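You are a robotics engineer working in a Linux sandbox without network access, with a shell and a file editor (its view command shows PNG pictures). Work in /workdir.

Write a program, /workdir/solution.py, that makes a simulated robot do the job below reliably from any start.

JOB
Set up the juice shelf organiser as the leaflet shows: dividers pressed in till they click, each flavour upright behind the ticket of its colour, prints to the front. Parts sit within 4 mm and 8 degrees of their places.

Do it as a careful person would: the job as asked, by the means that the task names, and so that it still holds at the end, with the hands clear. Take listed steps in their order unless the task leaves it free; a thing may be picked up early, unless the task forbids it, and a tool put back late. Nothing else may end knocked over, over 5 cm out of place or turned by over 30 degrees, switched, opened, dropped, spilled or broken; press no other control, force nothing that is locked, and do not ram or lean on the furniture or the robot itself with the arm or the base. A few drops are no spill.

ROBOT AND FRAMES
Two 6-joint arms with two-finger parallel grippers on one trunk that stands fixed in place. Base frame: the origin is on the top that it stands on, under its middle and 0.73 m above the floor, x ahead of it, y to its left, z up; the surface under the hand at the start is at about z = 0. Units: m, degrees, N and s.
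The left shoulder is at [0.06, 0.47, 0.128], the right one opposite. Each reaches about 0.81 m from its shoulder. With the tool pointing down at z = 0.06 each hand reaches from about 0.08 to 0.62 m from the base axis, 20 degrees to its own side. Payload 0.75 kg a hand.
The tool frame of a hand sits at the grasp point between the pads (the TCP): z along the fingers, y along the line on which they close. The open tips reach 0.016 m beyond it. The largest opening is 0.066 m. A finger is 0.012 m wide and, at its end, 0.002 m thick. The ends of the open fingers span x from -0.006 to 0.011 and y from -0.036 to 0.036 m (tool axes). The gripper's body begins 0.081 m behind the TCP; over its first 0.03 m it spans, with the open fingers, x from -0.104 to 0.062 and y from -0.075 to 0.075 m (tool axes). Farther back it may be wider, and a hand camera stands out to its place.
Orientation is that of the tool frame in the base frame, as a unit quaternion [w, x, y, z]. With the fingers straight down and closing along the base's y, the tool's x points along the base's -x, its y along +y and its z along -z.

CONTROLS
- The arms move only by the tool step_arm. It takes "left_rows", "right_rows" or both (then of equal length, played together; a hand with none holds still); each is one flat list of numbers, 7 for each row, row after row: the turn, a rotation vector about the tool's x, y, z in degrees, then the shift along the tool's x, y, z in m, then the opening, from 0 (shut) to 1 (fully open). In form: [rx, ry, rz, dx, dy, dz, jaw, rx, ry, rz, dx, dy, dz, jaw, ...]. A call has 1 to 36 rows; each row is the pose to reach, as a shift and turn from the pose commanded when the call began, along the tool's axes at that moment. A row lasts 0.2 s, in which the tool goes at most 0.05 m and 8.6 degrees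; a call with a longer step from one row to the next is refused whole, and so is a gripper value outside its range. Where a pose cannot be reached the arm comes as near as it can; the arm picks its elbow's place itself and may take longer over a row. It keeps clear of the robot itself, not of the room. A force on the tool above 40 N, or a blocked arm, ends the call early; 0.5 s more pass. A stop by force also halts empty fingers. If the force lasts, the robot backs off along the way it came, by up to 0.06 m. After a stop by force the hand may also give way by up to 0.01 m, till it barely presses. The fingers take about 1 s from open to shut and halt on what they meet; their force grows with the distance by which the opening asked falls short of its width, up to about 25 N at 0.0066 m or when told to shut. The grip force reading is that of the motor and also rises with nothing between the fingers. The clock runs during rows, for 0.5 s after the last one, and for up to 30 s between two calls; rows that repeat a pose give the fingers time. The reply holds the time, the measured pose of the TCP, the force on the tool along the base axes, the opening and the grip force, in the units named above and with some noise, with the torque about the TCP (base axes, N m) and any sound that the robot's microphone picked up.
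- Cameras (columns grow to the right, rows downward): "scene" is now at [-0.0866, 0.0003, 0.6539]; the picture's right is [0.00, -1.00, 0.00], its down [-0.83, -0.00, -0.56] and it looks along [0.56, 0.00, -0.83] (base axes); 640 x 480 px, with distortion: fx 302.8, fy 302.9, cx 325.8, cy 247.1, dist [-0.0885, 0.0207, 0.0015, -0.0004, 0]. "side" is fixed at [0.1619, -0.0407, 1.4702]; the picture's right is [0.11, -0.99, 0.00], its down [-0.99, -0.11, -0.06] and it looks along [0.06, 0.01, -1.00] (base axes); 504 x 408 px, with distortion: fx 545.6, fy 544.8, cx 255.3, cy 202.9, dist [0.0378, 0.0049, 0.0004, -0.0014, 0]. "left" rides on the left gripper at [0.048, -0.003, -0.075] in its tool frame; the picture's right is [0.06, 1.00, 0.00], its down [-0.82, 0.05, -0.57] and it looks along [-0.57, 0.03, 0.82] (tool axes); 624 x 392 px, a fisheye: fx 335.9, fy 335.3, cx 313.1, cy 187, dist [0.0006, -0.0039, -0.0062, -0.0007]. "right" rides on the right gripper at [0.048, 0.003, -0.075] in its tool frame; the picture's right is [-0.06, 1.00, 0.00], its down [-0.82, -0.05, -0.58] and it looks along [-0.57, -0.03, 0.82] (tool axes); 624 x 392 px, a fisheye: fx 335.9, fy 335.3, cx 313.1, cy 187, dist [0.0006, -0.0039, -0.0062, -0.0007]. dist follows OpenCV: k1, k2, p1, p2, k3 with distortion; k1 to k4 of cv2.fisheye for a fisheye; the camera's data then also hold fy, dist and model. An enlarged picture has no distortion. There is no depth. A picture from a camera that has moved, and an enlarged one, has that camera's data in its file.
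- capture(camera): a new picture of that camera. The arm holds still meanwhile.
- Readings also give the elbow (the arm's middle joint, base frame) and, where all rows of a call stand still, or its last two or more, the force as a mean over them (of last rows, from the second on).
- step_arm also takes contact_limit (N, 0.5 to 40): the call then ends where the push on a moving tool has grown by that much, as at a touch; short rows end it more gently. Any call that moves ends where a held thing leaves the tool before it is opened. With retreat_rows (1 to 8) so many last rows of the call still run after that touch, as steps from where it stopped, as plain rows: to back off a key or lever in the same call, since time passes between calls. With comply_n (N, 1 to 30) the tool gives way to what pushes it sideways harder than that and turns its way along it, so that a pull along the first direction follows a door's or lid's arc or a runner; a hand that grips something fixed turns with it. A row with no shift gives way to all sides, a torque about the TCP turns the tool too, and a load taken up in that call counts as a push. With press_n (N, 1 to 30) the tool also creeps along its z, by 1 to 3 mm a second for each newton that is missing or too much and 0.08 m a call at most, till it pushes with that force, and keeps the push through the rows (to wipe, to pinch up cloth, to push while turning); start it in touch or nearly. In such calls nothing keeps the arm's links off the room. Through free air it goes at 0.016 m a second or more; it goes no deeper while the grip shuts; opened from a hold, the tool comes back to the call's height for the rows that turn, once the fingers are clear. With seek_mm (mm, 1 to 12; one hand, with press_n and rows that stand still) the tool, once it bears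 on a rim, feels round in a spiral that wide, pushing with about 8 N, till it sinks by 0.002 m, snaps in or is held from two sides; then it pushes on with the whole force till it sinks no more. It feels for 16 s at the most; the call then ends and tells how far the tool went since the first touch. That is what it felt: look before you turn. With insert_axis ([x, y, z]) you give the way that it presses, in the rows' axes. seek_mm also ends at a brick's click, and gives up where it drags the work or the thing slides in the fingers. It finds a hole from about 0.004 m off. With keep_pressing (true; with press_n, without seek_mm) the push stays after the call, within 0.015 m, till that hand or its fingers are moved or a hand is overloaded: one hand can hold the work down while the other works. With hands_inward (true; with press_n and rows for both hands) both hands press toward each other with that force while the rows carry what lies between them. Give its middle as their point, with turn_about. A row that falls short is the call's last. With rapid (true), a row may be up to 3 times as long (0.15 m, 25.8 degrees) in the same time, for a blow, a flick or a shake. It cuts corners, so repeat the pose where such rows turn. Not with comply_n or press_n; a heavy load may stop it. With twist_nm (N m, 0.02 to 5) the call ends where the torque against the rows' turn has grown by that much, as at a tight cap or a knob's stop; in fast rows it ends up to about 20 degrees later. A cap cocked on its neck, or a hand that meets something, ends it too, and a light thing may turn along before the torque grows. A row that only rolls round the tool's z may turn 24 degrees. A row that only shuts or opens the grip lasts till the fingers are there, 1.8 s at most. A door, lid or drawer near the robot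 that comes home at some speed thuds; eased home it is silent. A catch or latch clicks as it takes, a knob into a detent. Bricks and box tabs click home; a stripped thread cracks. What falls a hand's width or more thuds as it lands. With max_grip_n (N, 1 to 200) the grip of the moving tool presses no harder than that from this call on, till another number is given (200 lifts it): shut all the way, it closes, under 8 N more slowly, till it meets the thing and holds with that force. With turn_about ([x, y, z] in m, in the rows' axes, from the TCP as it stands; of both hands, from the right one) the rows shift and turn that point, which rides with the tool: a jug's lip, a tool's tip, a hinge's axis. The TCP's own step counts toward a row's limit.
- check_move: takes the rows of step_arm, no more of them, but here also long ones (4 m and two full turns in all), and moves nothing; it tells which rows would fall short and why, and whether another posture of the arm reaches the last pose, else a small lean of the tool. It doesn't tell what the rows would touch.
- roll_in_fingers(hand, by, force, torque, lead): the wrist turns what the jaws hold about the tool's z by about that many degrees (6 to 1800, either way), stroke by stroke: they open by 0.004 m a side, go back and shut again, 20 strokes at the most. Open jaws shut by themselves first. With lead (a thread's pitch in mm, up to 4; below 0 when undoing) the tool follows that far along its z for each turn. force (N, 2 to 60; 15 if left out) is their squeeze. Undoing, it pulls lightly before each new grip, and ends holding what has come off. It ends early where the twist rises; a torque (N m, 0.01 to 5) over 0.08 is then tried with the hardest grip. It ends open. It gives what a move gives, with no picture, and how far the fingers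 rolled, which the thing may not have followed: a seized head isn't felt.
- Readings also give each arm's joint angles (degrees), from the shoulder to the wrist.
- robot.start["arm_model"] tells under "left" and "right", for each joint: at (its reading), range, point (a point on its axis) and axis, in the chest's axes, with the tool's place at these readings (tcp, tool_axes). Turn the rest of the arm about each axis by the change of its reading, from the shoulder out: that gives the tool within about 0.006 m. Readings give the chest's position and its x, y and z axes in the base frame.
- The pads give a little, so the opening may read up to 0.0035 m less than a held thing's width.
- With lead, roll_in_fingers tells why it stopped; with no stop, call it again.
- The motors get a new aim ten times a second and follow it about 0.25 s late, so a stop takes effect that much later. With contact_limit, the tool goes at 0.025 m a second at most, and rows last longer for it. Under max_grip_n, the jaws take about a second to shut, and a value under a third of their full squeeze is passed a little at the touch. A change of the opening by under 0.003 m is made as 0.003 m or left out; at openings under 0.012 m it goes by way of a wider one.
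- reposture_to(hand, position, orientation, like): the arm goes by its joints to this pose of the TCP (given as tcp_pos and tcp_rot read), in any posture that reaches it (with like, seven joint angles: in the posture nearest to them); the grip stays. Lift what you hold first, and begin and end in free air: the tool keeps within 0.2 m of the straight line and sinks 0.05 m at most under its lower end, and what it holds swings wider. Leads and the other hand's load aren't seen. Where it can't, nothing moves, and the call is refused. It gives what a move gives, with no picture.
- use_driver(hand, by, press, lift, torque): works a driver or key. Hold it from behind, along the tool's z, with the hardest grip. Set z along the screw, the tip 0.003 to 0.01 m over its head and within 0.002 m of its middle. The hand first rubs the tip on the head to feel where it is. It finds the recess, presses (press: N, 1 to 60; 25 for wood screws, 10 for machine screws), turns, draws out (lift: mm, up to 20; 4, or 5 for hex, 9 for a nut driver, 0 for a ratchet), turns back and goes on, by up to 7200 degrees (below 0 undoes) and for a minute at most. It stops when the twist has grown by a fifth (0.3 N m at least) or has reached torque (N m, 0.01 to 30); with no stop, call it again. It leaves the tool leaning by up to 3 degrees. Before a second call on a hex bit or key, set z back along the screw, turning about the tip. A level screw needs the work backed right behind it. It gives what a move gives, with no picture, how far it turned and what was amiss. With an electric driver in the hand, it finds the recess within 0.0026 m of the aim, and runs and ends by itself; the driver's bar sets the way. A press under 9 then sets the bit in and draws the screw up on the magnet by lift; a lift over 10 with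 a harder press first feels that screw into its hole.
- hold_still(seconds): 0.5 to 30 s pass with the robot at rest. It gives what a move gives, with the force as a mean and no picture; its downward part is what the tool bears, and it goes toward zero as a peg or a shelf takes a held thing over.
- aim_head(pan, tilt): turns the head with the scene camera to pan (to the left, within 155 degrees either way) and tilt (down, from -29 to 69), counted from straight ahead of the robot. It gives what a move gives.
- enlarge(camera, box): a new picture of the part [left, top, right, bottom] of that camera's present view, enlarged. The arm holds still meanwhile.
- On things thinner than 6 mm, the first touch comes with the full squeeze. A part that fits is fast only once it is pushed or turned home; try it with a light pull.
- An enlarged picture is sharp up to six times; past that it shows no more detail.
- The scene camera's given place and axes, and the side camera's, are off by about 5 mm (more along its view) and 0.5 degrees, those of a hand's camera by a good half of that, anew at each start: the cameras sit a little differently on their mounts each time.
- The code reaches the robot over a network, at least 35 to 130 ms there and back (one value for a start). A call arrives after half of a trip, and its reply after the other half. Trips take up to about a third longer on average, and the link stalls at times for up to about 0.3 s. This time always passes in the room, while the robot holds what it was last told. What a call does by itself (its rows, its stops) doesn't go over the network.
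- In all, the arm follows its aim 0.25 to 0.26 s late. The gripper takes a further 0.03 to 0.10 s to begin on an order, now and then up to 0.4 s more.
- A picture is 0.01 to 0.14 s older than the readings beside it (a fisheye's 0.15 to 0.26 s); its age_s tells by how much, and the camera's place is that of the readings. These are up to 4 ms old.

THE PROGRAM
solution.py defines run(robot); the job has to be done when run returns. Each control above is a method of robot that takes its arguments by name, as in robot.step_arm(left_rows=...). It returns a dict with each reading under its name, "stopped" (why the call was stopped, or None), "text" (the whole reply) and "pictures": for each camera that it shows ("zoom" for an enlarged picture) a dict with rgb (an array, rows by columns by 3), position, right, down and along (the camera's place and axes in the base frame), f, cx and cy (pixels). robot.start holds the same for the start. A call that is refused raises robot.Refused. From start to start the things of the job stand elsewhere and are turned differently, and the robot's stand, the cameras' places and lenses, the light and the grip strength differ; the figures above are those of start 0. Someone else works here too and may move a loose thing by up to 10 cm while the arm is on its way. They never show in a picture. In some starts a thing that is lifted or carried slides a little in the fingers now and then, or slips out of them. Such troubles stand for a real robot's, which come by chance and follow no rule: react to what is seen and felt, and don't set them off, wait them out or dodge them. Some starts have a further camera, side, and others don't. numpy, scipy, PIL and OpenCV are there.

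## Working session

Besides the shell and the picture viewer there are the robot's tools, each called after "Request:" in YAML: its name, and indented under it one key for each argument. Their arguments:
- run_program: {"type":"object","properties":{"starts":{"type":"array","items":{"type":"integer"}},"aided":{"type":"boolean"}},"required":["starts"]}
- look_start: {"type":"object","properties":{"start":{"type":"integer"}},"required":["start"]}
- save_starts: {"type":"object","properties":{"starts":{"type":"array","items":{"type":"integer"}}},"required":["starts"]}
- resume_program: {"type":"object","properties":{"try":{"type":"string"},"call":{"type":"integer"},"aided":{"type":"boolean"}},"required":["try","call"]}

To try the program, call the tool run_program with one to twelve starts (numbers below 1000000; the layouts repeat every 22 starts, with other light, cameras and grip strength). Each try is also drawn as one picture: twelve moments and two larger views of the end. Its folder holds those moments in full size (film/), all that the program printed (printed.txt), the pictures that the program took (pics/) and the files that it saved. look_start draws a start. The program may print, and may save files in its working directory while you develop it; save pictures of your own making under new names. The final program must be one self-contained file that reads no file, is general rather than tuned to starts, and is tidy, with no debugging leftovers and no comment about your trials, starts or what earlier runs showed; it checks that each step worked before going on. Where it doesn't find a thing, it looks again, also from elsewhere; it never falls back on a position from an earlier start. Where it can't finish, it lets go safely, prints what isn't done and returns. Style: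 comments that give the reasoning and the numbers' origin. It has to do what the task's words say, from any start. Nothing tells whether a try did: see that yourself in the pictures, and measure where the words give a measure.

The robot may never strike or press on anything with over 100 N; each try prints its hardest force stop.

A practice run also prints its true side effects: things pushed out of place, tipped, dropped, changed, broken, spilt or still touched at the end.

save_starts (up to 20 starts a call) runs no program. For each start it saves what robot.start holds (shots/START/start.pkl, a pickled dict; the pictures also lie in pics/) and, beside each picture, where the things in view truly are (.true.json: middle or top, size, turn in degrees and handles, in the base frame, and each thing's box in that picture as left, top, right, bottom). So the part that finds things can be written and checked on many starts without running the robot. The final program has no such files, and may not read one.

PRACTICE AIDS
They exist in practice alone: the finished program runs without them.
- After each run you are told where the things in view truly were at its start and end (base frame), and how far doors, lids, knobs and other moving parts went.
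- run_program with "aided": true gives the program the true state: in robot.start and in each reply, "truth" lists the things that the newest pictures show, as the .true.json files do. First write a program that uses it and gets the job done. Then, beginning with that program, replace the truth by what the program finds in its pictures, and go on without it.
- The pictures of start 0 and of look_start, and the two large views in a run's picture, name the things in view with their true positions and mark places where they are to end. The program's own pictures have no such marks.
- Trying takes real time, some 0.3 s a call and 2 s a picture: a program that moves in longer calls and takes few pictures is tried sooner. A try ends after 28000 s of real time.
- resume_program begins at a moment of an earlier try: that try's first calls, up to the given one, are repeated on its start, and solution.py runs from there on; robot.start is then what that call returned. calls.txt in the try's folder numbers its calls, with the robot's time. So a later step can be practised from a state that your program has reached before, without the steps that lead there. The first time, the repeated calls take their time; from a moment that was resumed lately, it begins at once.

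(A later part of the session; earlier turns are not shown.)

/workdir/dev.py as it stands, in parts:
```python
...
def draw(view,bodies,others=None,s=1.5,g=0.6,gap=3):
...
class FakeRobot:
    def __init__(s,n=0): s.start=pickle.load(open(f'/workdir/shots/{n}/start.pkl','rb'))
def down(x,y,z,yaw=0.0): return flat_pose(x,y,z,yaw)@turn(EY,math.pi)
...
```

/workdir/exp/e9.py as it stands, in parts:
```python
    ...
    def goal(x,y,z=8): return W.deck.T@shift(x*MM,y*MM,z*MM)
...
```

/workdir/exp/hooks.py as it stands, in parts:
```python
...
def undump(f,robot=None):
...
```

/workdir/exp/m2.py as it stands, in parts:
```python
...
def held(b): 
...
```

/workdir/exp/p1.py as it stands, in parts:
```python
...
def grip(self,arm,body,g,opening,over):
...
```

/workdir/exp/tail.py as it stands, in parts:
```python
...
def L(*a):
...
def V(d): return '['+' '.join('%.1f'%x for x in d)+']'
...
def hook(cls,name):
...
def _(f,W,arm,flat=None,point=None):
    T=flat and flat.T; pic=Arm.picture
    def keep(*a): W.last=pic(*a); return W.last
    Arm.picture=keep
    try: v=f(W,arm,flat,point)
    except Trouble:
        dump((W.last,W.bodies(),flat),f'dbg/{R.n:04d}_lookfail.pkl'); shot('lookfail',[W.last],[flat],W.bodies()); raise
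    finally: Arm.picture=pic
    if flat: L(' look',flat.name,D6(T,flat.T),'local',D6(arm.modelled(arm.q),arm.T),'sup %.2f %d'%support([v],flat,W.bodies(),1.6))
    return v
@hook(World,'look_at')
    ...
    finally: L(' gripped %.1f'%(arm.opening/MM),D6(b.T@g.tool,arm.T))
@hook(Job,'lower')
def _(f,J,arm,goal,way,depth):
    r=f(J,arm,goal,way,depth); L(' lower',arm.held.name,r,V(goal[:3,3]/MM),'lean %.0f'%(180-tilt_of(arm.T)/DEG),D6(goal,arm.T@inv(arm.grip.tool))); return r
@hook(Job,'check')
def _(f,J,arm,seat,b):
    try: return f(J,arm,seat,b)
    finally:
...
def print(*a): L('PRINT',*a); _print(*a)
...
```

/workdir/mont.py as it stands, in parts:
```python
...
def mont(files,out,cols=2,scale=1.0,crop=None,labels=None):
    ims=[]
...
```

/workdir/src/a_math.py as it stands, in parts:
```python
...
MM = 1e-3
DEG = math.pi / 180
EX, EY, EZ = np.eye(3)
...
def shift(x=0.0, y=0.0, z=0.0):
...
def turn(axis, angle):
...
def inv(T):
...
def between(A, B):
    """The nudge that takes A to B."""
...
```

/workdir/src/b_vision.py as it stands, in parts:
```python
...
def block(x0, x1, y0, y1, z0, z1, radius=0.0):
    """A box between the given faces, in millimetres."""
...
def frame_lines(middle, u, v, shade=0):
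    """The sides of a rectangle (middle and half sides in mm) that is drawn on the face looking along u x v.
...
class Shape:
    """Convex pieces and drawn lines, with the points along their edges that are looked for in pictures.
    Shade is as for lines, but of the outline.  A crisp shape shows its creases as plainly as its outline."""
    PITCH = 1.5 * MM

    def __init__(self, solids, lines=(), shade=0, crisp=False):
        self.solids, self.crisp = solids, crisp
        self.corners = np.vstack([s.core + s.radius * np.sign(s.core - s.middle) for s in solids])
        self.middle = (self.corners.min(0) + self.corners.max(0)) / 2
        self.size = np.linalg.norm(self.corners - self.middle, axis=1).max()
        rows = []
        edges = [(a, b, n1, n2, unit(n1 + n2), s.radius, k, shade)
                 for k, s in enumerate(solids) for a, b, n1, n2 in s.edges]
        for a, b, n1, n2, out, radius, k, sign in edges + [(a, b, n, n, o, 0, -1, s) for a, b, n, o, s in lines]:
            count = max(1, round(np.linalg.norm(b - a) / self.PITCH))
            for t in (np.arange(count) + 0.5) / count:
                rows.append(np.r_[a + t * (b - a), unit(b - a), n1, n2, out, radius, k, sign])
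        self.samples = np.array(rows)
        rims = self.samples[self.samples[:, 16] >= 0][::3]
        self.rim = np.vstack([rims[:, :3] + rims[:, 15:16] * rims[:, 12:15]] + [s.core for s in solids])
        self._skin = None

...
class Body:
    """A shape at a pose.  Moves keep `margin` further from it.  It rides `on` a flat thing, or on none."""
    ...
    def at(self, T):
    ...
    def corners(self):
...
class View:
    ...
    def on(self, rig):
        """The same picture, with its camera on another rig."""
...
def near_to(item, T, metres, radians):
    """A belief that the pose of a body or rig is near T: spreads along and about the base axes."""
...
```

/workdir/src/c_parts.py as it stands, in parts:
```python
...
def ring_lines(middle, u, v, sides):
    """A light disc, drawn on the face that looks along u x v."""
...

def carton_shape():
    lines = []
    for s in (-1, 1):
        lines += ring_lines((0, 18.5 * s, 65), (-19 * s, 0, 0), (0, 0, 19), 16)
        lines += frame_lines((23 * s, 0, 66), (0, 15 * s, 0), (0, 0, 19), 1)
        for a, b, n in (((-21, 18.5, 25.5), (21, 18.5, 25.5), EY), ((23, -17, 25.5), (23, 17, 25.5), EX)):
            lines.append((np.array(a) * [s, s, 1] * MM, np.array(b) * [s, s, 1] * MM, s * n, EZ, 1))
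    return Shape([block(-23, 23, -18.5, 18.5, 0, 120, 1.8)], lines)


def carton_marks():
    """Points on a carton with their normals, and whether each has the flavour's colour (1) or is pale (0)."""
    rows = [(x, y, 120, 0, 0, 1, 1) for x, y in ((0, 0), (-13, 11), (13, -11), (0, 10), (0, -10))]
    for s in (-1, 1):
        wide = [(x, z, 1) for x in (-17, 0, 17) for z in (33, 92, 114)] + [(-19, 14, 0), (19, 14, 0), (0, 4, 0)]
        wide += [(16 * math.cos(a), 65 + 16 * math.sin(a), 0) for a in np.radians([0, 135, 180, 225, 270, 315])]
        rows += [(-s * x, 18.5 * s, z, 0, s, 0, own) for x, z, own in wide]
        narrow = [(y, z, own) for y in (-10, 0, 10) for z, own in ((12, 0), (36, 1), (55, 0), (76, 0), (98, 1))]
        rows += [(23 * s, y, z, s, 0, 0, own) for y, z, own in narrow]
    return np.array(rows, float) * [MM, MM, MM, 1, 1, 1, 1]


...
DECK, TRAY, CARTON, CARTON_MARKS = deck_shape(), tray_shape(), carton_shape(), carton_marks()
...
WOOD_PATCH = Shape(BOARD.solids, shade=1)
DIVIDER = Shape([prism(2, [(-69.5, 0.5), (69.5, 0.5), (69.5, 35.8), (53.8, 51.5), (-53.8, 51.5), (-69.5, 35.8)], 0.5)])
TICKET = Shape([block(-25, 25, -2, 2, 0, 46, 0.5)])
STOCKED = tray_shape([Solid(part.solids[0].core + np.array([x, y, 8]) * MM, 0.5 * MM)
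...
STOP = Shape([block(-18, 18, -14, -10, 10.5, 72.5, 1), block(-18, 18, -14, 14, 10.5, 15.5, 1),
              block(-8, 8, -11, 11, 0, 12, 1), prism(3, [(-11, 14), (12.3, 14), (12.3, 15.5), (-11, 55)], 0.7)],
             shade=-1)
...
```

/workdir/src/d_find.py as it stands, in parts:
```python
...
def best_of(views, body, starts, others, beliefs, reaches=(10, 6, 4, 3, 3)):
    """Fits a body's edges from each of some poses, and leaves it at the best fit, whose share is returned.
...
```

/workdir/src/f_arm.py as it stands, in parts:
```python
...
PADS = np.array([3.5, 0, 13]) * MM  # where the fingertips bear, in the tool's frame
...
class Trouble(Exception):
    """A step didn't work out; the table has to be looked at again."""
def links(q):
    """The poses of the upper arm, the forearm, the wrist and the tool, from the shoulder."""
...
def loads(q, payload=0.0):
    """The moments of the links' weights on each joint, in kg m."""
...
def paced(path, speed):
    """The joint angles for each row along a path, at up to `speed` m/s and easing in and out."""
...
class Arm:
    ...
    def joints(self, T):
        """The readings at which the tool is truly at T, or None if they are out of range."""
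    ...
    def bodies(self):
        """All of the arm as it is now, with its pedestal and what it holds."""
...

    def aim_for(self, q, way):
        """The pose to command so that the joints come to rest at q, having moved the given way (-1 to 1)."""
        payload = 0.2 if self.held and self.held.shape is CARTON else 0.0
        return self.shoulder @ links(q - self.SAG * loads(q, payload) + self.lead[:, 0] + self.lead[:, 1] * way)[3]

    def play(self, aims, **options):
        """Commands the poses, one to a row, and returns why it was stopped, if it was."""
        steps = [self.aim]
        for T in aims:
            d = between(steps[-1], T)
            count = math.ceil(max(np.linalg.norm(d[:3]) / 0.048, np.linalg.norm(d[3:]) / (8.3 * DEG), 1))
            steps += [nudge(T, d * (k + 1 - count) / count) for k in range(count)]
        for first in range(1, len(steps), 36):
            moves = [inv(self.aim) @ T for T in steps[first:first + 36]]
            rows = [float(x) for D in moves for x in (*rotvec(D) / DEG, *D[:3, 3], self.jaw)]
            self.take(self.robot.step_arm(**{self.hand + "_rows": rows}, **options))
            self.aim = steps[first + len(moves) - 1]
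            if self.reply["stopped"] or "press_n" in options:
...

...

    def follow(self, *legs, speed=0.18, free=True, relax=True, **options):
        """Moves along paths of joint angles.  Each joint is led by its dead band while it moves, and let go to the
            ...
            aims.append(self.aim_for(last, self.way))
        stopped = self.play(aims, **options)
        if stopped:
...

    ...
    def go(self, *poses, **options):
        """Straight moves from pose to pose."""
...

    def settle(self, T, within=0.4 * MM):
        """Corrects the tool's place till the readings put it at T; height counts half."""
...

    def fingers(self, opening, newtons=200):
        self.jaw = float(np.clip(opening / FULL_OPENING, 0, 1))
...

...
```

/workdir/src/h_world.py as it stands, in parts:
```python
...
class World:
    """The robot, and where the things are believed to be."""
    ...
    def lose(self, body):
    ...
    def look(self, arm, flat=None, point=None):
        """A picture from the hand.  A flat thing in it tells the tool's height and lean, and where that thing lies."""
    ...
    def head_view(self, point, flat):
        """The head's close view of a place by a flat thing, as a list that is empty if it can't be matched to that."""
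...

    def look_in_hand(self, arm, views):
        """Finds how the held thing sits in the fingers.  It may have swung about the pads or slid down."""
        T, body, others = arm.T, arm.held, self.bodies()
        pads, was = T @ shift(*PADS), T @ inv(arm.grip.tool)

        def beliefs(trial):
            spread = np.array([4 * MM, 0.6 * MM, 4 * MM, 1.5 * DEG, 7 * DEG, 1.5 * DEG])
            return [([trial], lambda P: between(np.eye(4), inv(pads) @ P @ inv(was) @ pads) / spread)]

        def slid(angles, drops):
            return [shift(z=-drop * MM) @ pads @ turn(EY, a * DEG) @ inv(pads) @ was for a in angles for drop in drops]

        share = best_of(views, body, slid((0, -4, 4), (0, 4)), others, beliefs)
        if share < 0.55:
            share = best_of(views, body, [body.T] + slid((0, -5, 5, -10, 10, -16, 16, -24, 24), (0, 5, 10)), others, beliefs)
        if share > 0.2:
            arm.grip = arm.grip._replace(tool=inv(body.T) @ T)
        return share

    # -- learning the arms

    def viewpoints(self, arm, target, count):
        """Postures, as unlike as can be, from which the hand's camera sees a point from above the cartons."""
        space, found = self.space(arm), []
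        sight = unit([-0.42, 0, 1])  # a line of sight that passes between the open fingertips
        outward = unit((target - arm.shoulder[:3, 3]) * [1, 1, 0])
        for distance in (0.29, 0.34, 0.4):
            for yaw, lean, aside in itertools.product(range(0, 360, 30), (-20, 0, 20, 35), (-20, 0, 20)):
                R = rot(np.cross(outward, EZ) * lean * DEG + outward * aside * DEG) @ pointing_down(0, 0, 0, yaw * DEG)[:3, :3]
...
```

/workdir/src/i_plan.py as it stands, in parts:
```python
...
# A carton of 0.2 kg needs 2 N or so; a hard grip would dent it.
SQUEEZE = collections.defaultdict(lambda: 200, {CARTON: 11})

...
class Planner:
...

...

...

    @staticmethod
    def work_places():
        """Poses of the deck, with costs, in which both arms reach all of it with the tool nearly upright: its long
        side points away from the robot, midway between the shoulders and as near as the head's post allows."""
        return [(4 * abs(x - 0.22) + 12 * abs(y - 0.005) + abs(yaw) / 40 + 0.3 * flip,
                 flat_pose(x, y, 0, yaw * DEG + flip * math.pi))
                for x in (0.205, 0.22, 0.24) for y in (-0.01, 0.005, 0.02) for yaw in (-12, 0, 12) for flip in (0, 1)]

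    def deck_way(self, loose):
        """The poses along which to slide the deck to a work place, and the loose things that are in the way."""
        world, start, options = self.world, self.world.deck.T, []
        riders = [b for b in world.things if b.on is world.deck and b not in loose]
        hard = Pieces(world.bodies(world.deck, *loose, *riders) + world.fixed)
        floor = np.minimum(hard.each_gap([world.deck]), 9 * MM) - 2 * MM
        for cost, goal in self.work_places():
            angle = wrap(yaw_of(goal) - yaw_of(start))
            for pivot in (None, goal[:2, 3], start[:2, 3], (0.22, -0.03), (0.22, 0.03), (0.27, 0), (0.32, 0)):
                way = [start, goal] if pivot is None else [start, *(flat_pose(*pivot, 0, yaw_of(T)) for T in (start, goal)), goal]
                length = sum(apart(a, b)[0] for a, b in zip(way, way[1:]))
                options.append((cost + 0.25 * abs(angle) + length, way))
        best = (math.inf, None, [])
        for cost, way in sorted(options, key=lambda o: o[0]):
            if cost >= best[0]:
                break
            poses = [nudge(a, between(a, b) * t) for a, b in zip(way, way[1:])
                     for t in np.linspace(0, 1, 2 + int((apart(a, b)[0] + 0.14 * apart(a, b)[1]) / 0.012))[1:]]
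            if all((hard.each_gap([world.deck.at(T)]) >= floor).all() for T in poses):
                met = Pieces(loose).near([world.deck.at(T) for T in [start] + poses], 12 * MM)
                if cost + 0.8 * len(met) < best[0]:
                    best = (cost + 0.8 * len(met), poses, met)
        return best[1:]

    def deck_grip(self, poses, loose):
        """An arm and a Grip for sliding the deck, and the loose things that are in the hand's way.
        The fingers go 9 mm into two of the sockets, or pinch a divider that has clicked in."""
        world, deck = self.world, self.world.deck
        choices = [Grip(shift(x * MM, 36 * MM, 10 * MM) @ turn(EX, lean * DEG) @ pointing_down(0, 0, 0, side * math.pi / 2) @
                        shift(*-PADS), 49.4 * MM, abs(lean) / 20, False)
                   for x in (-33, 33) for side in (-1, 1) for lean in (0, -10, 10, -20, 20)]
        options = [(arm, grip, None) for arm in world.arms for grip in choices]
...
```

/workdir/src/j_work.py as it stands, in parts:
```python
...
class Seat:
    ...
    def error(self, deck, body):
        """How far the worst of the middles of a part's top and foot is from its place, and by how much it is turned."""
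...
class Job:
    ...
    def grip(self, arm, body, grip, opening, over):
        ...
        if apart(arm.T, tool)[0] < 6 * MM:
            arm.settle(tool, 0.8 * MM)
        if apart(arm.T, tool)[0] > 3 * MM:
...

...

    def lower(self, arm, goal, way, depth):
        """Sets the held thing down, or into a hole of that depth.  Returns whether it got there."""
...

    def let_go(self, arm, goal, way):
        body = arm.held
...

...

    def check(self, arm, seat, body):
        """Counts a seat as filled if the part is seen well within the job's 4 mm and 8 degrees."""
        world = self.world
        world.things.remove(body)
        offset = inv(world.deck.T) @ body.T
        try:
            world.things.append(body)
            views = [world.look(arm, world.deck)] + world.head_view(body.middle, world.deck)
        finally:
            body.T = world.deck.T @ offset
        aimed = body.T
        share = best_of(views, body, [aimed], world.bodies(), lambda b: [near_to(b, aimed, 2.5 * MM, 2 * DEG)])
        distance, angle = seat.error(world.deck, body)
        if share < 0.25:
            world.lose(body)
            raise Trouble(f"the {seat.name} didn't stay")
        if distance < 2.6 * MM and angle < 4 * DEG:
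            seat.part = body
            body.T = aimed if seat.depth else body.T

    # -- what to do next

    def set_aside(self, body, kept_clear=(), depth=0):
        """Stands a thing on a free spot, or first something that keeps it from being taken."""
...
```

View /workdir/v/a.png

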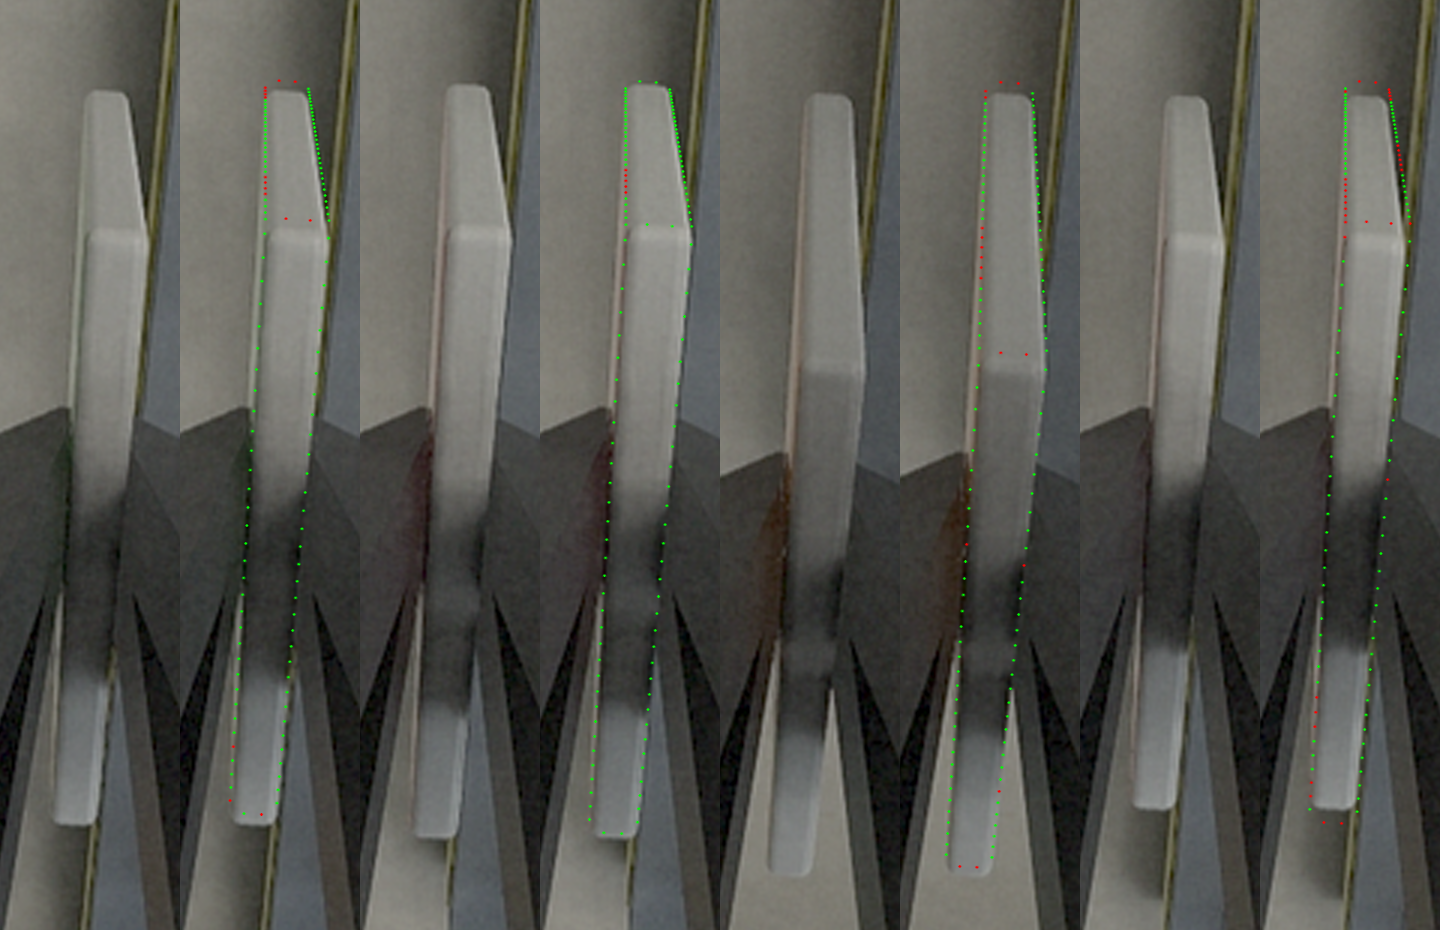

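```bash
cd /workdir && python3 - <<'E'
p='src/b_vision.py'; s=open(p).read()
s=s.replace('''    Shade is as for lines, but of the outline.  A crisp shape shows its creases as plainly as its outline."""''','''    Shade is as for lines, but of the outline.  A crisp shape shows its creases as plainly as its outline.
    No edge has less than the `fewest` points: of a plate seen edge on, the short edges tell the most."""''')
s=s.replace("def __init__(self, solids, lines=(), shade=0, crisp=False):","def __init__(self, solids, lines=(), shade=0, crisp=False, fewest=1):")
s=s.replace("count = max(1, round(np.linalg.norm(b - a) / self.PITCH))","count = max(fewest, round(np.linalg.norm(b - a) / self.PITCH))")
open(p,'w').write(s)
p='src/c_parts.py'; s=open(p).read()
s=s.replace("(-53.8, 51.5), (-69.5, 35.8)], 0.5)])","(-53.8, 51.5), (-69.5, 35.8)], 0.5)],\n                fewest=12)")
s=s.replace("TICKET = Shape([block(-25, 25, -2, 2, 0, 46, 0.5)])","TICKET = Shape([block(-25, 25, -2, 2, 0, 46, 0.5)], fewest=12)")
open(p,'w').write(s)
p='src/h_world.py'; s=open(p).read()
s=s.replace("np.array([4 * MM, 0.6 * MM, 4 * MM, 1.5 * DEG, 7 * DEG, 1.5 * DEG])","np.array([2.5 * MM, 0.5 * MM, 2.5 * MM, 0.3 * DEG, 4 * DEG, 0.5 * DEG])")
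open(p,'w').write(s)
E
cat > exp/m14.py <<'E'
from dev import *
import types
def D6(A,B): return between(np.eye(4),inv(A)@B)/U
for f in sorted(glob.glob(sys.argv[1]+'/dbg/*_hand.pkl')):
    n=int(os.path.basename(f)[:4])
    if not int(sys.argv[2])<=n<=int(sys.argv[3]): continue
    views,others,b,T,g=undump(f); out=[]
    for vs in (views,views[:1]):
        arm=types.SimpleNamespace(T=T,held=b,grip=g); W=types.SimpleNamespace(bodies=lambda:others)
        s=World.look_in_hand(W,arm,vs); out.append('%s %.2f'%(D6(inv(g.tool),inv(arm.grip.tool)).round(1),s))
    print(n,b.name[-7:],*out)
E
./py exp/m14.py runs/016_start2 0 830
```

```text
83 divider [-0.1 -0.1  0.3 -0.6  0.1  0.2] 0.70 [-0.1  2.  -1.9  1.2 -0.  -0. ] 0.79
115 divider [ 0.1  2.5  1.2  4.2  0.1 -0.4] 0.55 [-0.1  1.6  0.2  1.9  0.1 -0.1] 0.72
131 divider [-0.4 -0.8 -1.  -1.5  0.3  0.3] 0.75 [-0.3 -0.6 -1.4 -1.   0.2  0.2] 0.73
160 divider [-0.4  1.6 -0.5  2.6  0.3 -0.1] 0.58 [-0.7  3.3 -1.   3.9  0.6 -0.2] 0.81
183 divider [-0.3 -0.9  0.1 -0.7  0.2  0.2] 0.73 [-0.2  1.1 -1.9  0.6 -0.   0. ] 0.80
204 divider [-0.3  1.4 -1.2  0.   0.2  0.1] 0.73 [-0.1  2.3 -2.3  1.8 -0.  -0. ] 0.77
237 divider [-0.   2.8  0.9  2.3  0.   0. ] 0.71 [-0.1  3.6 -1.2  3.4 -0.  -0. ] 0.75
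261 divider [ 0.1 -1.1  1.2  0.1 -0.1  0. ] 0.70 [-0.1 -0.   0.2  0.3 -0.   0. ] 0.66
277 divider [ 0.1  0.  -0.1 -0.2 -0.1 -0. ] 0.65 [-0.   0.2 -0.4  0.7 -0.  -0. ] 0.66
291 divider [ 0.1 -1.1  0.1 -0.1 -0.  -0. ] 0.63 [ 0.  -0.2 -0.   0.3 -0.  -0. ] 0.66
322 divider [ 0.1 -0.2  0.1 -2.4 -0.1 -0. ] 0.68 [-0.1 -0.5  0.1 -0.7 -0.  -0.1] 0.60
341 divider [ 0.1 -1.9  0.6 -2.5 -0.  -0. ] 0.66 [ 0.  -2.1 -0.4 -1.8 -0.  -0.1] 0.62
357 divider [ 0.2 -0.2  0.3  0.2 -0.2 -0. ] 0.64 [-0.   0.2 -0.3  0.5 -0.  -0. ] 0.67
386 divider [-0.  -0.7  0.1 -0.3 -0.   0. ] 0.63 [-0.   0.1 -0.4 -0.1 -0.  -0. ] 0.64
410 ck stop [-0.2  0.1  1.9  0.   0.2 -0.1] 0.48 [ 0.   0.3  1.4  0.2 -0.  -0.1] 0.51
437 ck stop [-1.8  0.2 -0.9  0.1  1.   0.3] 0.56 [-1.8  0.2 -0.9  0.1  1.   0.3] 0.56
469 ck stop [-1.1  0.1  0.6 -0.1  0.4  0.1] 0.57 [-1.3  0.1 -0.  -0.1  0.3  0.3] 0.65
495  ticket [-2.5 -0.5  3.1 -0.5  2.5  0.4] 0.46 [ 0.8  0.   0.6 -0.  -0.3  0.2] 0.72
511  ticket [ 1.8  0.5 -6.  -0.   0.8 -0.1] 0.67 [ 1.7  0.4 -5.5  0.1 -0.2  0. ] 0.72
514  ticket [-0.2 -0.1  0.4 -0.  -0.8  0.1] 0.72 [-0.3 -0.1  0.5 -0.  -0.7  0.2] 0.71
546  ticket [-0.2 -0.2  2.5 -0.  -0.5 -0. ] 0.63 [ 0.2  0.1  0.4  0.  -0.3  0.2] 0.74
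549  ticket [ 0.3  0.  -1.3 -0.1 -0.3  0. ] 0.65 [ 0.6  0.2 -3.2 -0.  -0.1  0.2] 0.74
565  ticket [ 2.1  0.5 -6.1  0.1  0.2 -0.3] 0.56 [ 0.3  0.1 -2.7  0.  -0.1  0.1] 0.73
568  ticket [-0.3 -0.2  2.2 -0.  -0.5  0.1] 0.63 [-2.  -0.3  3.3 -0.1  1.1  0.4] 0.68
584  ticket [-1.4  0.1  0.6  0.1  1.9  0.3] 0.64 [-1.5 -0.1  1.3 -0.   0.5  0.3] 0.73
616  ticket [ 1.9  0.  -3.7  0.  -0.1  0.1] 0.63 [ 1.9  0.1 -3.7  0.1 -0.1  0.1] 0.71
646  ticket [0.8 0.1 0.5 0.1 0.2 0. ] 0.65 [ 0.9 -0.   0.6 -0.  -0.9  0. ] 0.62
671  carton [ 0.   0.4 -4.1 -0.1  0.1  0.2] 0.20 [ 0.1  0.5 -4.2 -0.   0.1  0.1] 0.38
674  carton [ 0.5 -0.3 -1.1 -0.1 -0.2 -0. ] 0.25 [ 0.2 -0.5  0.1  0.   0.1  0. ] 0.30
713  carton [ 1.6  0.1  0.5  0.5 -0.2  0.2] 0.51 [ 1.1 -0.  -3.1  1.1 -0.4  0. ] 0.36
740  carton [ 1.4  1.1  2.4  0.4 -0.  -0.1] 0.53 [ 0.9  0.6 -1.1  1.  -0.3 -0. ] 0.34
767  carton [ 2.   0.2  1.8  0.4 -0.4  0. ] 0.51 [-0.7 -0.4 -2.9  0.6  0.3  0.1] 0.35
795  carton [ 2.1 -1.2  1.2 -1.  -0.8 -0. ] 0.36 [-0.1 -1.  -0.4 -0.7  0.1 -0.2] 0.35
822  carton [-0.1  1.1 -0.2  0.1  0.2 -0. ] 0.31 [-0.   1.1 -0.1  0.2  0.1  0.1] 0.39
```

```bash
cd /workdir && cat > exp/m15.py <<'E'
from dev import *
def D6(A,B): return between(np.eye(4),inv(A)@B)/U
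d='runs/016_start2/dbg/'; ims=[]
for n in ('0671','0713','0740','0795'):
    views,others,b,T,g=undump(d+n+'_hand.pkl'); was=T@inv(g.tool); b.T=was; v=views[0]
    starts=[was@shift(x*MM,y*MM,z*MM) for x in (-1.5,0,1.5) for y in (-2,0,2) for z in (-5,-2,1)]
    s=best_of([v],b,starts,others,lambda t:[near_to(t,was,5*MM,3*DEG)])
    print(n,D6(was,b.T),'at pads',D6(was@shift(z=.099),b.T@shift(z=.099))[:3],s)
    ims.append(draw(v,[b]+v.blockers,others+[b],s=1.5)[20:620,130:800])
    ims.append(draw(views[1],[b,others[0]],others+[b],s=1.5)[100:700,130:800])
mont(ims,'v/a.png',4,.6)
E
./py exp/m15.py
```

```text
0671 [ 1.05  0.16 -1.96  0.26 -0.54  0.02] at pads [ 0.12 -0.29 -1.97] 0.3733920628346679
0713 [-2.18  0.56  1.56  0.12  0.36 -0.03] at pads [-1.56  0.35  1.56] 0.4697979953257207
0740 [-2.37  1.08  3.11  0.01  0.53 -0.1 ] at pads [-1.46  1.05  3.1 ] 0.4365768832195946
0795 [ 2.64 -1.28  2.26 -0.43 -0.9  -0.17] at pads [ 1.08 -0.54  2.25] 0.4229115733930563
```

View /workdir/v/a.png

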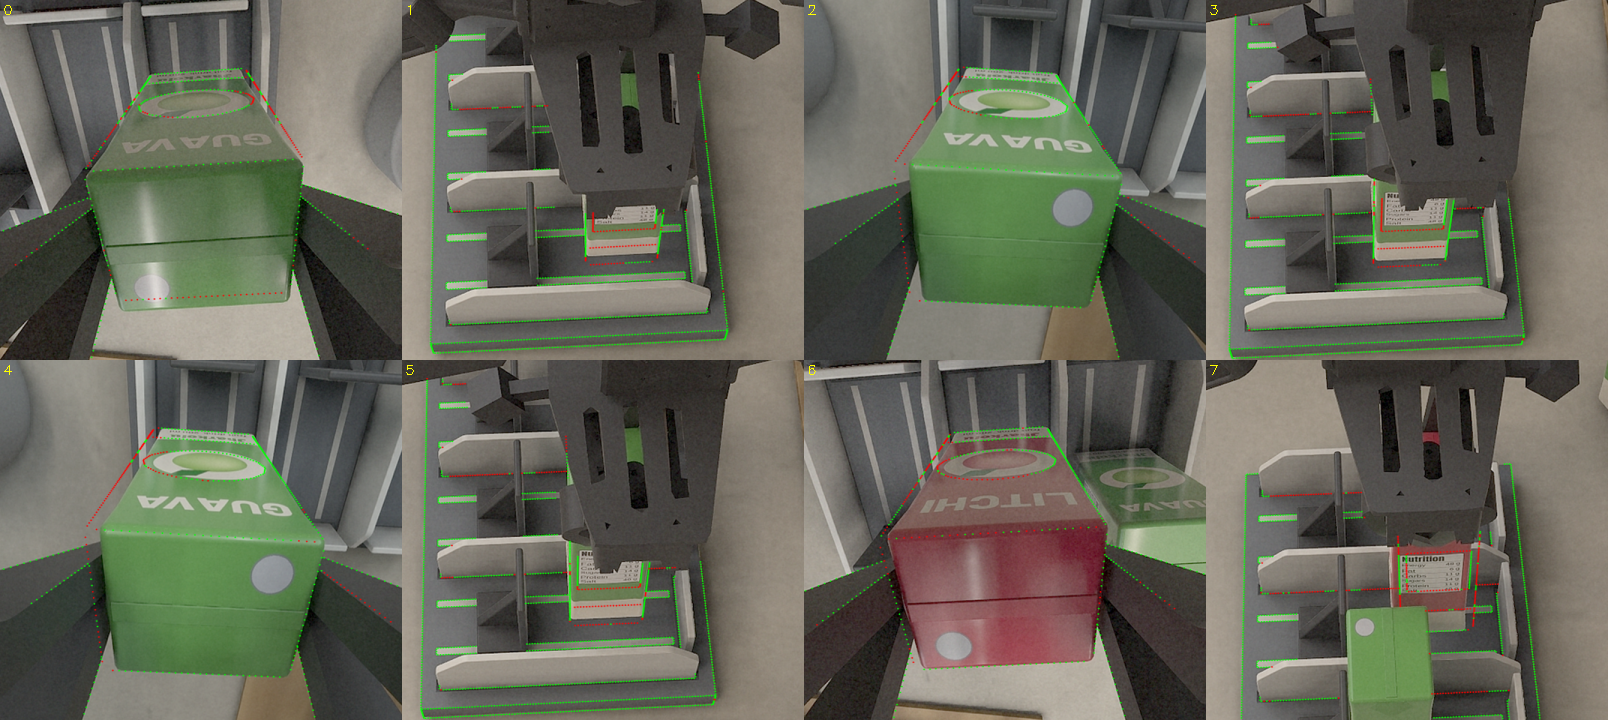

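```bash
cd /workdir && cat > exp/m16.py <<'E'
from dev import *
def D6(A,B): return between(np.eye(4),inv(A)@B)/U
d='runs/016_start2/dbg/'; ims=[]
def make(hw,hd):
    lines=[]
    for s in (-1,1):
        lines += ring_lines((0, hd * s, 65), (-19*hw/23 * s, 0, 0), (0, 0, 19), 16)
        lines.append((np.array((-hw+1.5,hd,25.5))*[s,s,1]*MM,np.array((hw-1.5,hd,25.5))*[s,s,1]*MM,s*EY,EZ,1))
    return Shape([block(-hw,hw,-hd,hd,0,120,1.8)],lines)
for n in ('0671','0713','0740','0795','0822'):
    views,others,b,T,g=undump(d+n+'_hand.pkl'); was=T@inv(g.tool); v=views[0]; res=[]
    for hw in (20.5,21,21.5,22,22.5,23):
      for hd in (18.5,19.2,20):
        b.shape=make(hw,hd); b.tint=None
        s=best_of([v],b,[was@shift(0,y*MM,z*MM) for y in (-1.5,0,1.5) for z in (-2,2)],others,lambda t:[near_to(t,was,5*MM,2*DEG)])
        res.append((round(s,2),hw,hd,b.T))
    res.sort(key=lambda r:-r[0]); s,hw,hd,b.T=res[0]; b.shape=make(hw,hd)
    print(n,[r[:3] for r in res[:4]],D6(was,b.T))
    ims.append(draw(v,[b],others+[b],s=1.5)[20:620,130:800]); 
mont(ims[:4],'v/a.png',4,.6)
E
./py exp/m16.py
```

```text
0671 [(np.float64(0.57), 21, 18.5), (np.float64(0.57), 21.5, 19.2), (np.float64(0.54), 22, 20), (np.float64(0.53), 20.5, 18.5)] [ 2.57 -0.76  2.46  0.01 -1.45 -0.07]
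0713 [(np.float64(0.67), 21.5, 18.5), (np.float64(0.63), 21, 18.5), (np.float64(0.6), 21.5, 19.2), (np.float64(0.58), 22, 19.2)] [0.05 0.43 1.45 0.09 0.   0.1 ]
0740 [(np.float64(0.62), 21, 18.5), (np.float64(0.6), 21.5, 19.2), (np.float64(0.55), 21.5, 18.5), (np.float64(0.53), 22.5, 19.2)] [-0.45  1.2   3.28 -0.01  0.25  0.19]
0795 [(np.float64(0.6), 21.5, 18.5), (np.float64(0.56), 21, 18.5), (np.float64(0.56), 23, 20), (np.float64(0.55), 21.5, 20)] [ 1.41 -1.32  2.84 -0.14 -0.89 -0.21]
0822 [(np.float64(0.63), 21.5, 18.5), (np.float64(0.59), 21, 18.5), (np.float64(0.59), 21.5, 19.2), (np.float64(0.58), 22, 19.2)] [ 0.65  0.09  3.29 -0.18 -0.47  0.06]
```

View /workdir/v/a.png

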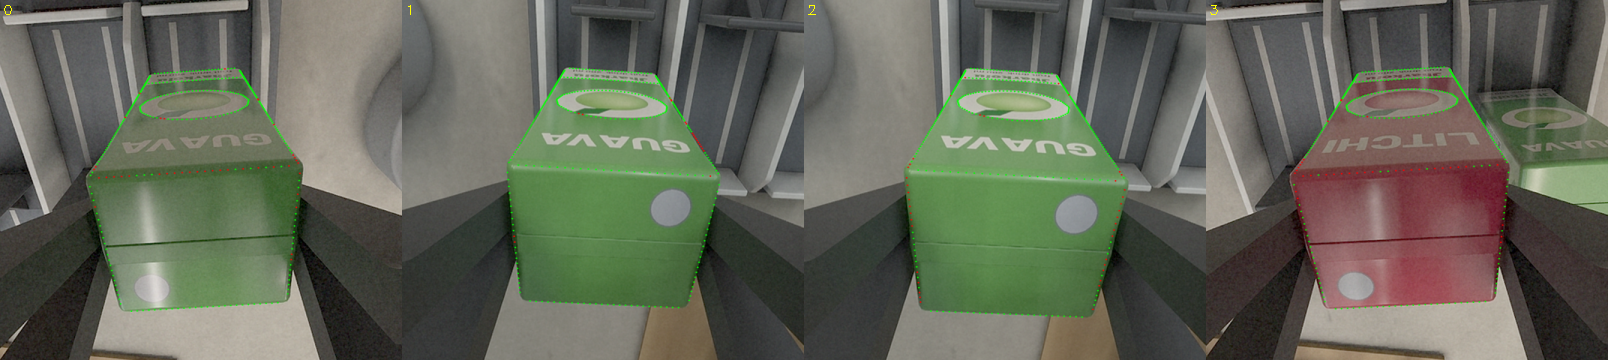

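```bash
cd /workdir
python3 - <<'E'
def sub(p,a,b,n=1):
    s=open(p).read(); assert s.count(a)>=1,(p,a); open(p,'w').write(s.replace(a,b))
def between(p,a,b,new):
    s=open(p).read(); i=s.index(a); j=s.index(b,i); open(p,'w').write(s[:i]+new+s[j:])
between('src/c_parts.py','def carton_shape','def carton_marks','''def carton_shape(squeeze=(1, 1, 1)):
    """The body of a carton with its prints, scaled as a grip squeezes it."""
    lines, (w, d, _) = [], np.multiply(squeeze, (23, 18.5, 0))
    for s in (-1, 1):
        lines += ring_lines((0, d * s, 65), (-19 * squeeze[0] * s, 0, 0), (0, 0, 19), 16)
        lines += frame_lines((w * s, 0, 66), (0, 15 * squeeze[1] * s, 0), (0, 0, 19), 1)
        for a, b, n in (((2 - w, d, 25.5), (w - 2, d, 25.5), EY), ((w, 2 - d, 25.5), (w, d - 2, 25.5), EX)):
            lines.append((np.array(a) * [s, s, 1] * MM, np.array(b) * [s, s, 1] * MM, s * n, EZ, 1))
    return Shape([block(-w, w, -d, d, 0, 120, 1.8)], lines)


''')
between('src/f_arm.py','    def aim_for','    def play','''    def aim_for(self, q, way, push=0.0):
        """The pose to command so that the joints come to rest at q, having moved the given way (-1 to 1).
        A push (N) counts as a load that pulls up.  Merely aiming lower would shove outward with half of it."""
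        payload = (0.2 if self.held and self.held.shape is CARTON else 0.0) - push / 9.81
        return self.shoulder @ links(q - self.SAG * loads(q, payload) + self.lead[:, 0] + self.lead[:, 1] * way)[3]

''')
between('src/f_arm.py','    def follow','        stopped = self.play','''    def follow(self, *legs, speed=0.18, free=True, push=None, **options):
        """Moves along paths of joint angles.  Each joint is led by its dead band while it moves, and let go to the
        band's middle at the end, or it would creep on.  In free air the lead is learned from where it ends.
        With a push (N) the tool isn't let go, but ends bearing straight down that hard."""
        start, aims, last = self.q, [], self.q
        for q in [q for leg, first in zip(legs, [start] + [leg[-1] for leg in legs]) for q in paced([first, *leg], speed)]:
            self.way, last = np.clip(self.way + (q - last) / (0.03 * DEG), -1, 1), q
            aims.append(self.aim_for(q, self.way))
        way = self.way
        if push is None:
            self.way = np.zeros(6)
            aims += aims[-1:] * 2 + [self.aim_for(last, self.way)]
        else:
            aims += [self.aim_for(last, way, push * share) for share in (0.25, 0.5, 0.75, 1, 1)]
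''')
between('src/f_arm.py','    def settle','    def fingers','''    def settle(self, T, within=MM):
        """Corrects the tool's place till the readings put it at T; height counts half.  Each move scatters by
        about 0.6 mm, so there is no use in asking for less."""
        for _ in range(4):
            d, q = between(self.T, T), self.joints(T)
            if q is None or np.linalg.norm(d[:3] * [1, 1, 0.5]) < within and np.linalg.norm(d[3:]) < 0.5 * DEG:
                break
            self.follow([q], speed=0.05)

''')
between('src/h_world.py','    def look_in_hand','    # -- learning the arms','''    def look_in_hand(self, arm, views):
        """Finds how the held thing sits in the fingers.  It may have swung about the pads or slid down."""
        T, body, soft = arm.T, arm.held, arm.held.shape is CARTON
        pads, was = T @ shift(*PADS), T @ inv(arm.grip.tool)
        squeeze = 1 - np.abs(arm.grip.tool[:3, 1]) * (1 - arm.opening / (arm.grip.width + 0.5 * MM))
        seen = Body(carton_shape(squeeze) if soft else body.shape, was)

        def beliefs(slack):
            # The pads hold a plate square to them; a carton gives.
            spread = np.array([slack * MM, 0.5 * MM, slack * MM, (1.0 if soft else 0.3) * DEG, slack * DEG, 0.5 * DEG])
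            return lambda trial: [([trial], lambda P: between(np.eye(4), inv(pads) @ P @ inv(was) @ pads) / spread)]

        def slid(angles, drops):
            return [shift(z=-drop * MM) @ pads @ turn(EY, a * DEG) @ inv(pads) @ was for a in angles for drop in drops]

        share = best_of(views, seen, [was], self.bodies(), beliefs(1.0))
        for starts in (slid((0, -3, 3), (-3, 0, 3)), slid((0, -6, 6, -11, 11, -17, 17, -24, 24), (0, 5, 10))):
            trial = seen.at(was)
            better = best_of(views, trial, starts, self.bodies(), beliefs(5.0))
            if better > share + 0.05:
                share, seen = better, trial
            if share > 0.55:
                break
        if share > 0.2:
            arm.grip = arm.grip._replace(tool=inv(seen.T) @ T)
        return share

''')
J='src/j_work.py'
sub(J,"arm.settle(tool, 0.8 * MM)","arm.settle(tool, 1.2 * MM)")
sub(J,'''            if flat:
                views += world.head_view''','''            if flat and body.shape is not TICKET:  # the head sees a ticket only edge on
                views += world.head_view''')
between(J,'    def lower','    def let_go','''    @staticmethod
    def entry(arm, goal, depth):
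        """The poses by which the held part goes from above its hole till it is half in.  The chamfers can't guide
        the ends of a plate, which would rather swing in the pads.  So one corner dips in first and is slid to the
        slot's end, and that brings the other corner over the other end."""
        if arm.held.shape is STOP:
            return [goal @ shift(z=depth + z * MM) for z in (4, -6)]
        half = arm.held.shape.corners.max(0)[:2]
        along = np.eye(3)[half.argmax()]
        along = along * np.sign(goal[:3, :3] @ along @ (goal - arm.shoulder)[:3, 3] + 1e-9)
        corner = shift(*along * half.max())
        tipped = corner @ turn(np.cross(EZ, along), min(5 * DEG, 3.5 * MM / half.max())) @ inv(corner)
        steps = ((-1.7, 4, tipped), (-1.7, -4.5, tipped), (1.3, -4.5, tipped), (1, -6, np.eye(4)))
        return [goal @ shift(*along * ahead * MM + EZ * (depth + z * MM)) @ T for ahead, z, T in steps]

    def lower(self, arm, goal, way, depth):
        """Sets the held thing down, or into a hole of that depth.  Returns whether it got there."""
        tool = goal @ arm.grip.tool
        poses = [shift(*lift) @ tool for lift in way.lifts[::-1]]
        arm.go(*poses, speed=0.05)
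        arm.way_out = poses[::-1]
        arm.settle(poses[-1], 1.2 * MM)
        mouth, *inward = [T @ arm.grip.tool for T in (self.entry(arm, goal, depth) if depth else [shift(z=5 * MM) @ goal])]
        arm.go(mouth, **self.GENTLY)
        arm.settle(mouth)
        arm.clicked, clicks = False, arm.held.shape is DIVIDER
        if inward:
            arm.go(*inward, speed=0.02, free=False, push=0)
            if arm.T[2, 3] > inward[-1][2, 3] + 3.5 * MM:
                return False
        for newtons in (8, 16, 24, 32) if clicks else (5, 12) if depth else (2, 5):
            arm.go(tool, speed=0.02, free=False, push=newtons)
            low = arm.T[2, 3] < tool[2, 3] + 2 * MM
            if arm.clicked if clicks else low:
                break
        arm.follow([arm.q], free=False)
        return low or clicks and arm.clicked

''')
between(J,'    def check','    # -- what to do next','''    def check(self, arm, seat, body):
        """Counts a seat as filled if the part is seen well within the job's 4 mm and 8 degrees."""
        world, aimed = self.world, body.T
        seated = inv(world.deck.T) @ aimed
        views = [world.look(arm, world.deck)] + world.head_view(body.middle, world.deck)
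        aimed, others = world.deck.T @ seated, world.bodies(body)
        share = best_of(views, body, [aimed], others, lambda b: [near_to(b, aimed, 0.7 * MM, 0.5 * DEG)])
        astray = body.at(aimed)
        starts = [shift(z=z * MM) @ aimed for z in (0, 4, 8, 12)] if seat.depth else [
            aimed @ shift(x * MM, y * MM) for x, y in itertools.product((0, -3, 3), repeat=2)]
        spread = (3 * MM, 2 * DEG) if seat.depth else ((4 * MM, 4 * MM, 0.5 * MM), (0.5 * DEG, 0.5 * DEG, 4 * DEG))
        better = best_of(views, astray, starts, others, lambda b: [near_to(b, b.T, *spread)])
        if better > share + (0.1 if seat.depth else 0.0):
            share, body.T = better, astray.T
        if share < 0.25:
            world.lose(body)
            raise Trouble(f"the {seat.name} didn't stay")
        distance, angle = seat.error(world.deck, body)
        if distance < 2.6 * MM and angle < 4 * DEG:
            seat.part = body
            body.T = aimed if seat.depth else body.T

''')
sub('src/i_plan.py',"{CARTON: 11}","{CARTON: 9}")
# dev hooks: log each move while holding
s=open('exp/tail.py').read()
s=s.replace('''def _(f,J,arm,goal,way,depth):
    r=f(J,arm,goal,way,depth);''','''def _(f,J,arm,goal,way,depth):
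    GOAL[0]=goal
    try: r=f(J,arm,goal,way,depth)
    finally: GOAL[0]=None
    pass;''')
s=s.replace("@hook(Job,'lower')",'''GOAL=[None]
@hook(Arm,'follow')
def _(f,arm,*legs,**k):
    try: return f(arm,*legs,**k)
    finally:
        G=GOAL[0]
        if G is not None and k.get('push') is not None: L('   f',k['push'],D6(G,arm.T@inv(arm.grip.tool)),V(arm.reply[arm.hand+'_force']))
@hook(Job,'lower')''')
open('exp/tail.py','w').write(s)
E
grep -n "relax" src/*.py; ./py exp/m14.py runs/016_start2 400 830
```

```text
Traceback (most recent call last):
  File "/workdir/exp/m14.py", line 10, in <module>
    s=World.look_in_hand(W,arm,vs); out.append('%s %.2f'%(D6(inv(g.tool),inv(arm.grip.tool)).round(1),s))
  File "<string>", line 251, in look_in_hand
AttributeError: 'types.SimpleNamespace' object has no attribute 'opening'
```

```bash
cd /workdir && sed -i 's/grip=g);/grip=g,opening=.0440);/' exp/m14.py && ./py exp/m14.py runs/016_start2 400 830 | cut -c1-100; ./mk 3000 runs/016_start20/snap/70.pkl
```

```text
410 ck stop [ 0.2  0.3  1.2  0.1 -0.1 -0.1] 0.50 [-0.3  0.4  0.9  0.2  0.5 -0. ] 0.49
437 ck stop [-0.8  0.   0.2 -0.1  0.2  0.5] 0.53 [-0.8  0.   0.2 -0.1  0.2  0.5] 0.53
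469 ck stop [-1.1  0.1  0.5 -0.1  0.4  0.1] 0.57 [-1.2  0.1  0.1 -0.1  0.3  0.4] 0.65
495  ticket [-0.2 -0.4  6.8  0.1 -1.8  0. ] 0.51 [ 0.8  0.   0.6  0.  -0.3  0.2] 0.72
511  ticket [ 1.8  0.5 -6.1 -0.   0.8 -0.1] 0.67 [ 1.8  0.4 -5.6  0.1 -0.2  0. ] 0.72
514  ticket [-0.2 -0.1  0.4 -0.  -0.8  0.1] 0.72 [-0.3 -0.1  0.5 -0.  -0.6  0.2] 0.70
546  ticket [-0.2 -0.2  2.5 -0.  -0.5  0.1] 0.63 [ 0.2  0.1  0.4  0.  -0.3  0.2] 0.74
549  ticket [-0.   0.1  0.3  0.1  0.4  0.1] 0.60 [ 0.6  0.2 -3.3 -0.  -0.1  0.2] 0.74
565  ticket [ 1.   0.4 -7.4 -0.1  1.7 -0.2] 0.56 [ 0.3  0.1 -2.7  0.  -0.1  0.1] 0.73
568  ticket [-0.3 -0.2  2.1 -0.1 -0.4  0.1] 0.64 [-2.  -0.4  3.7 -0.1 -0.2  0.5] 0.72
584  ticket [-1.5  0.1  0.4  0.1  2.9  0.3] 0.63 [-1.4 -0.1  1.2 -0.   0.5  0.3] 0.73
616  ticket [ 1.9  0.  -3.7  0.  -0.1  0.1] 0.63 [ 1.9  0.1 -3.7  0.1 -0.1  0.1] 0.70
646  ticket [0.8 0.1 0.5 0.1 0.2 0. ] 0.65 [0.7 0.  0.5 0.  0.3 0. ] 0.72
671  carton [ 2.7 -0.5  1.1 -0.1 -1.5  0. ] 0.57 [ 2.6 -0.5  1.1 -0.1 -1.4  0. ] 0.48
674  carton [0. 0. 0. 0. 0. 0.] 0.15 [-0.3  8.1  5.9  5.   0.1  0.2] 0.39
713  carton [-0.   0.3  0.   0.2  0.   0.6] 0.51 [-0.2  0.5  1.4  0.1  0.3  0.1] 0.66
740  carton [-0.5  1.1  3.   0.   0.2  0. ] 0.63 [-0.6  1.   3.   0.   0.5  0. ] 0.60
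767  carton [ 0.1  0.1  2.2 -0.1  0.   0.3] 0.60 [ 0.2  0.2  2.5 -0.1  0.   0.2] 0.64
795  carton [ 1.2 -1.  -0.1 -0.2 -0.9 -0.2] 0.29 [ 1.2 -1.4  2.8 -0.2 -0.7 -0.2] 0.58
822  carton [ 1.2  0.5  0.2 -0.2 -0.9  0. ] 0.49 [ 0.3  0.   3.2 -0.2 -0.2 -0.1] 0.61
```

Request:
resume_program:
  try: "016_start20"
  call: 70
  aided: true

```text
start 20: the program ran to its end; ended at 1592 s after 636 calls; force stops 0; side effects: none; picture: runs/021_start20/film.png
truly, at the start (base frame, m): lane deck middle [0.237, -0.007, 0.008], turned 95.0 degrees; back stop middle [0.436, 0.126, 0.018], turned 121.0 degrees; back stop middle [0.267, 0.182, 0.044], turned 110.0 degrees; back stop middle [0.268, 0.295, 0.044], turned 116.0 degrees; guava shelf ticket middle [0.215, 0.23, 0.031], turned -90.0 degrees; litchi shelf ticket middle [0.215, 0.38, 0.031], turned -90.0 degrees; orange shelf ticket middle [0.215, 0.305, 0.031], turned -90.0 degrees; guava drink carton middle [0.269, -0.337, 0.068], turned -48.0 degrees; litchi drink carton middle [0.178, -0.321, 0.068], turned -125.0 degrees; orange drink carton middle [0.18, -0.234, 0.068], turned 30.0 degrees; guava drink carton middle [0.383, -0.392, 0.068], turned 124.0 degrees; litchi drink carton middle [0.287, -0.221, 0.068], turned -42.0 degrees; orange drink carton middle [0.465, -0.376, 0.068], turned -155.0 degrees; lane divider middle [0.385, 0.41, 0.034], turned -90.0 degrees; lane divider middle [0.385, 0.374, 0.034], turned -90.0 degrees; lane divider middle [0.385, 0.338, 0.034], turned -90.0 degrees
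truly, at the end (base frame, m): lane deck middle [0.233, 0.005, 0.008], turned 8.0 degrees; back stop middle [0.293, 0.049, 0.042], turned 8.0 degrees; back stop middle [0.163, 0.03, 0.042], turned 8.0 degrees; back stop middle [0.229, 0.04, 0.042], turned 8.0 degrees; guava shelf ticket middle [0.177, -0.069, 0.027], turned 8.0 degrees; litchi shelf ticket middle [0.243, -0.061, 0.027], turned 8.0 degrees; orange shelf ticket middle [0.307, -0.052, 0.027], turned 8.0 degrees; guava drink carton middle [0.168, -0.005, 0.076], turned 8.0 degrees; litchi drink carton middle [0.234, 0.005, 0.076], turned 8.0 degrees; orange drink carton middle [0.299, 0.014, 0.076], turned 8.0 degrees; guava drink carton middle [0.175, -0.046, 0.076], turned 8.0 degrees; litchi drink carton middle [0.239, -0.036, 0.076], turned 8.0 degrees; orange drink carton middle [0.305, -0.029, 0.076], turned 7.0 degrees; lane divider middle [0.331, 0.019, 0.03], turned -172.0 degrees; lane divider middle [0.266, 0.009, 0.03], turned -172.0 degrees; lane divider middle [0.2, 0.0, 0.03], turned 8.0 degrees
Looking again: the litchi ticket doesn't go in
Looking again: stopped in row 7 (left hand): the force on the tool changed by as much as was asked; the commanded pose now lies on the row's line, as far along as the tool got
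Looking again: stopped in row 9 (left hand): the force on the tool changed by as much as was asked; the commanded pose now lies on the row's line, as far along as the tool got
Looking again: stopped in row 8 (left hand): the force on the tool changed by as much as was asked; the commanded pose now lies on the row's line, as far along as the tool got
Looking again: the orange ticket doesn't go in
Looking again: the deck isn't where it was
Not done: []
calls 706 robot 1590 s wall 2580 s mem 388 MB
```

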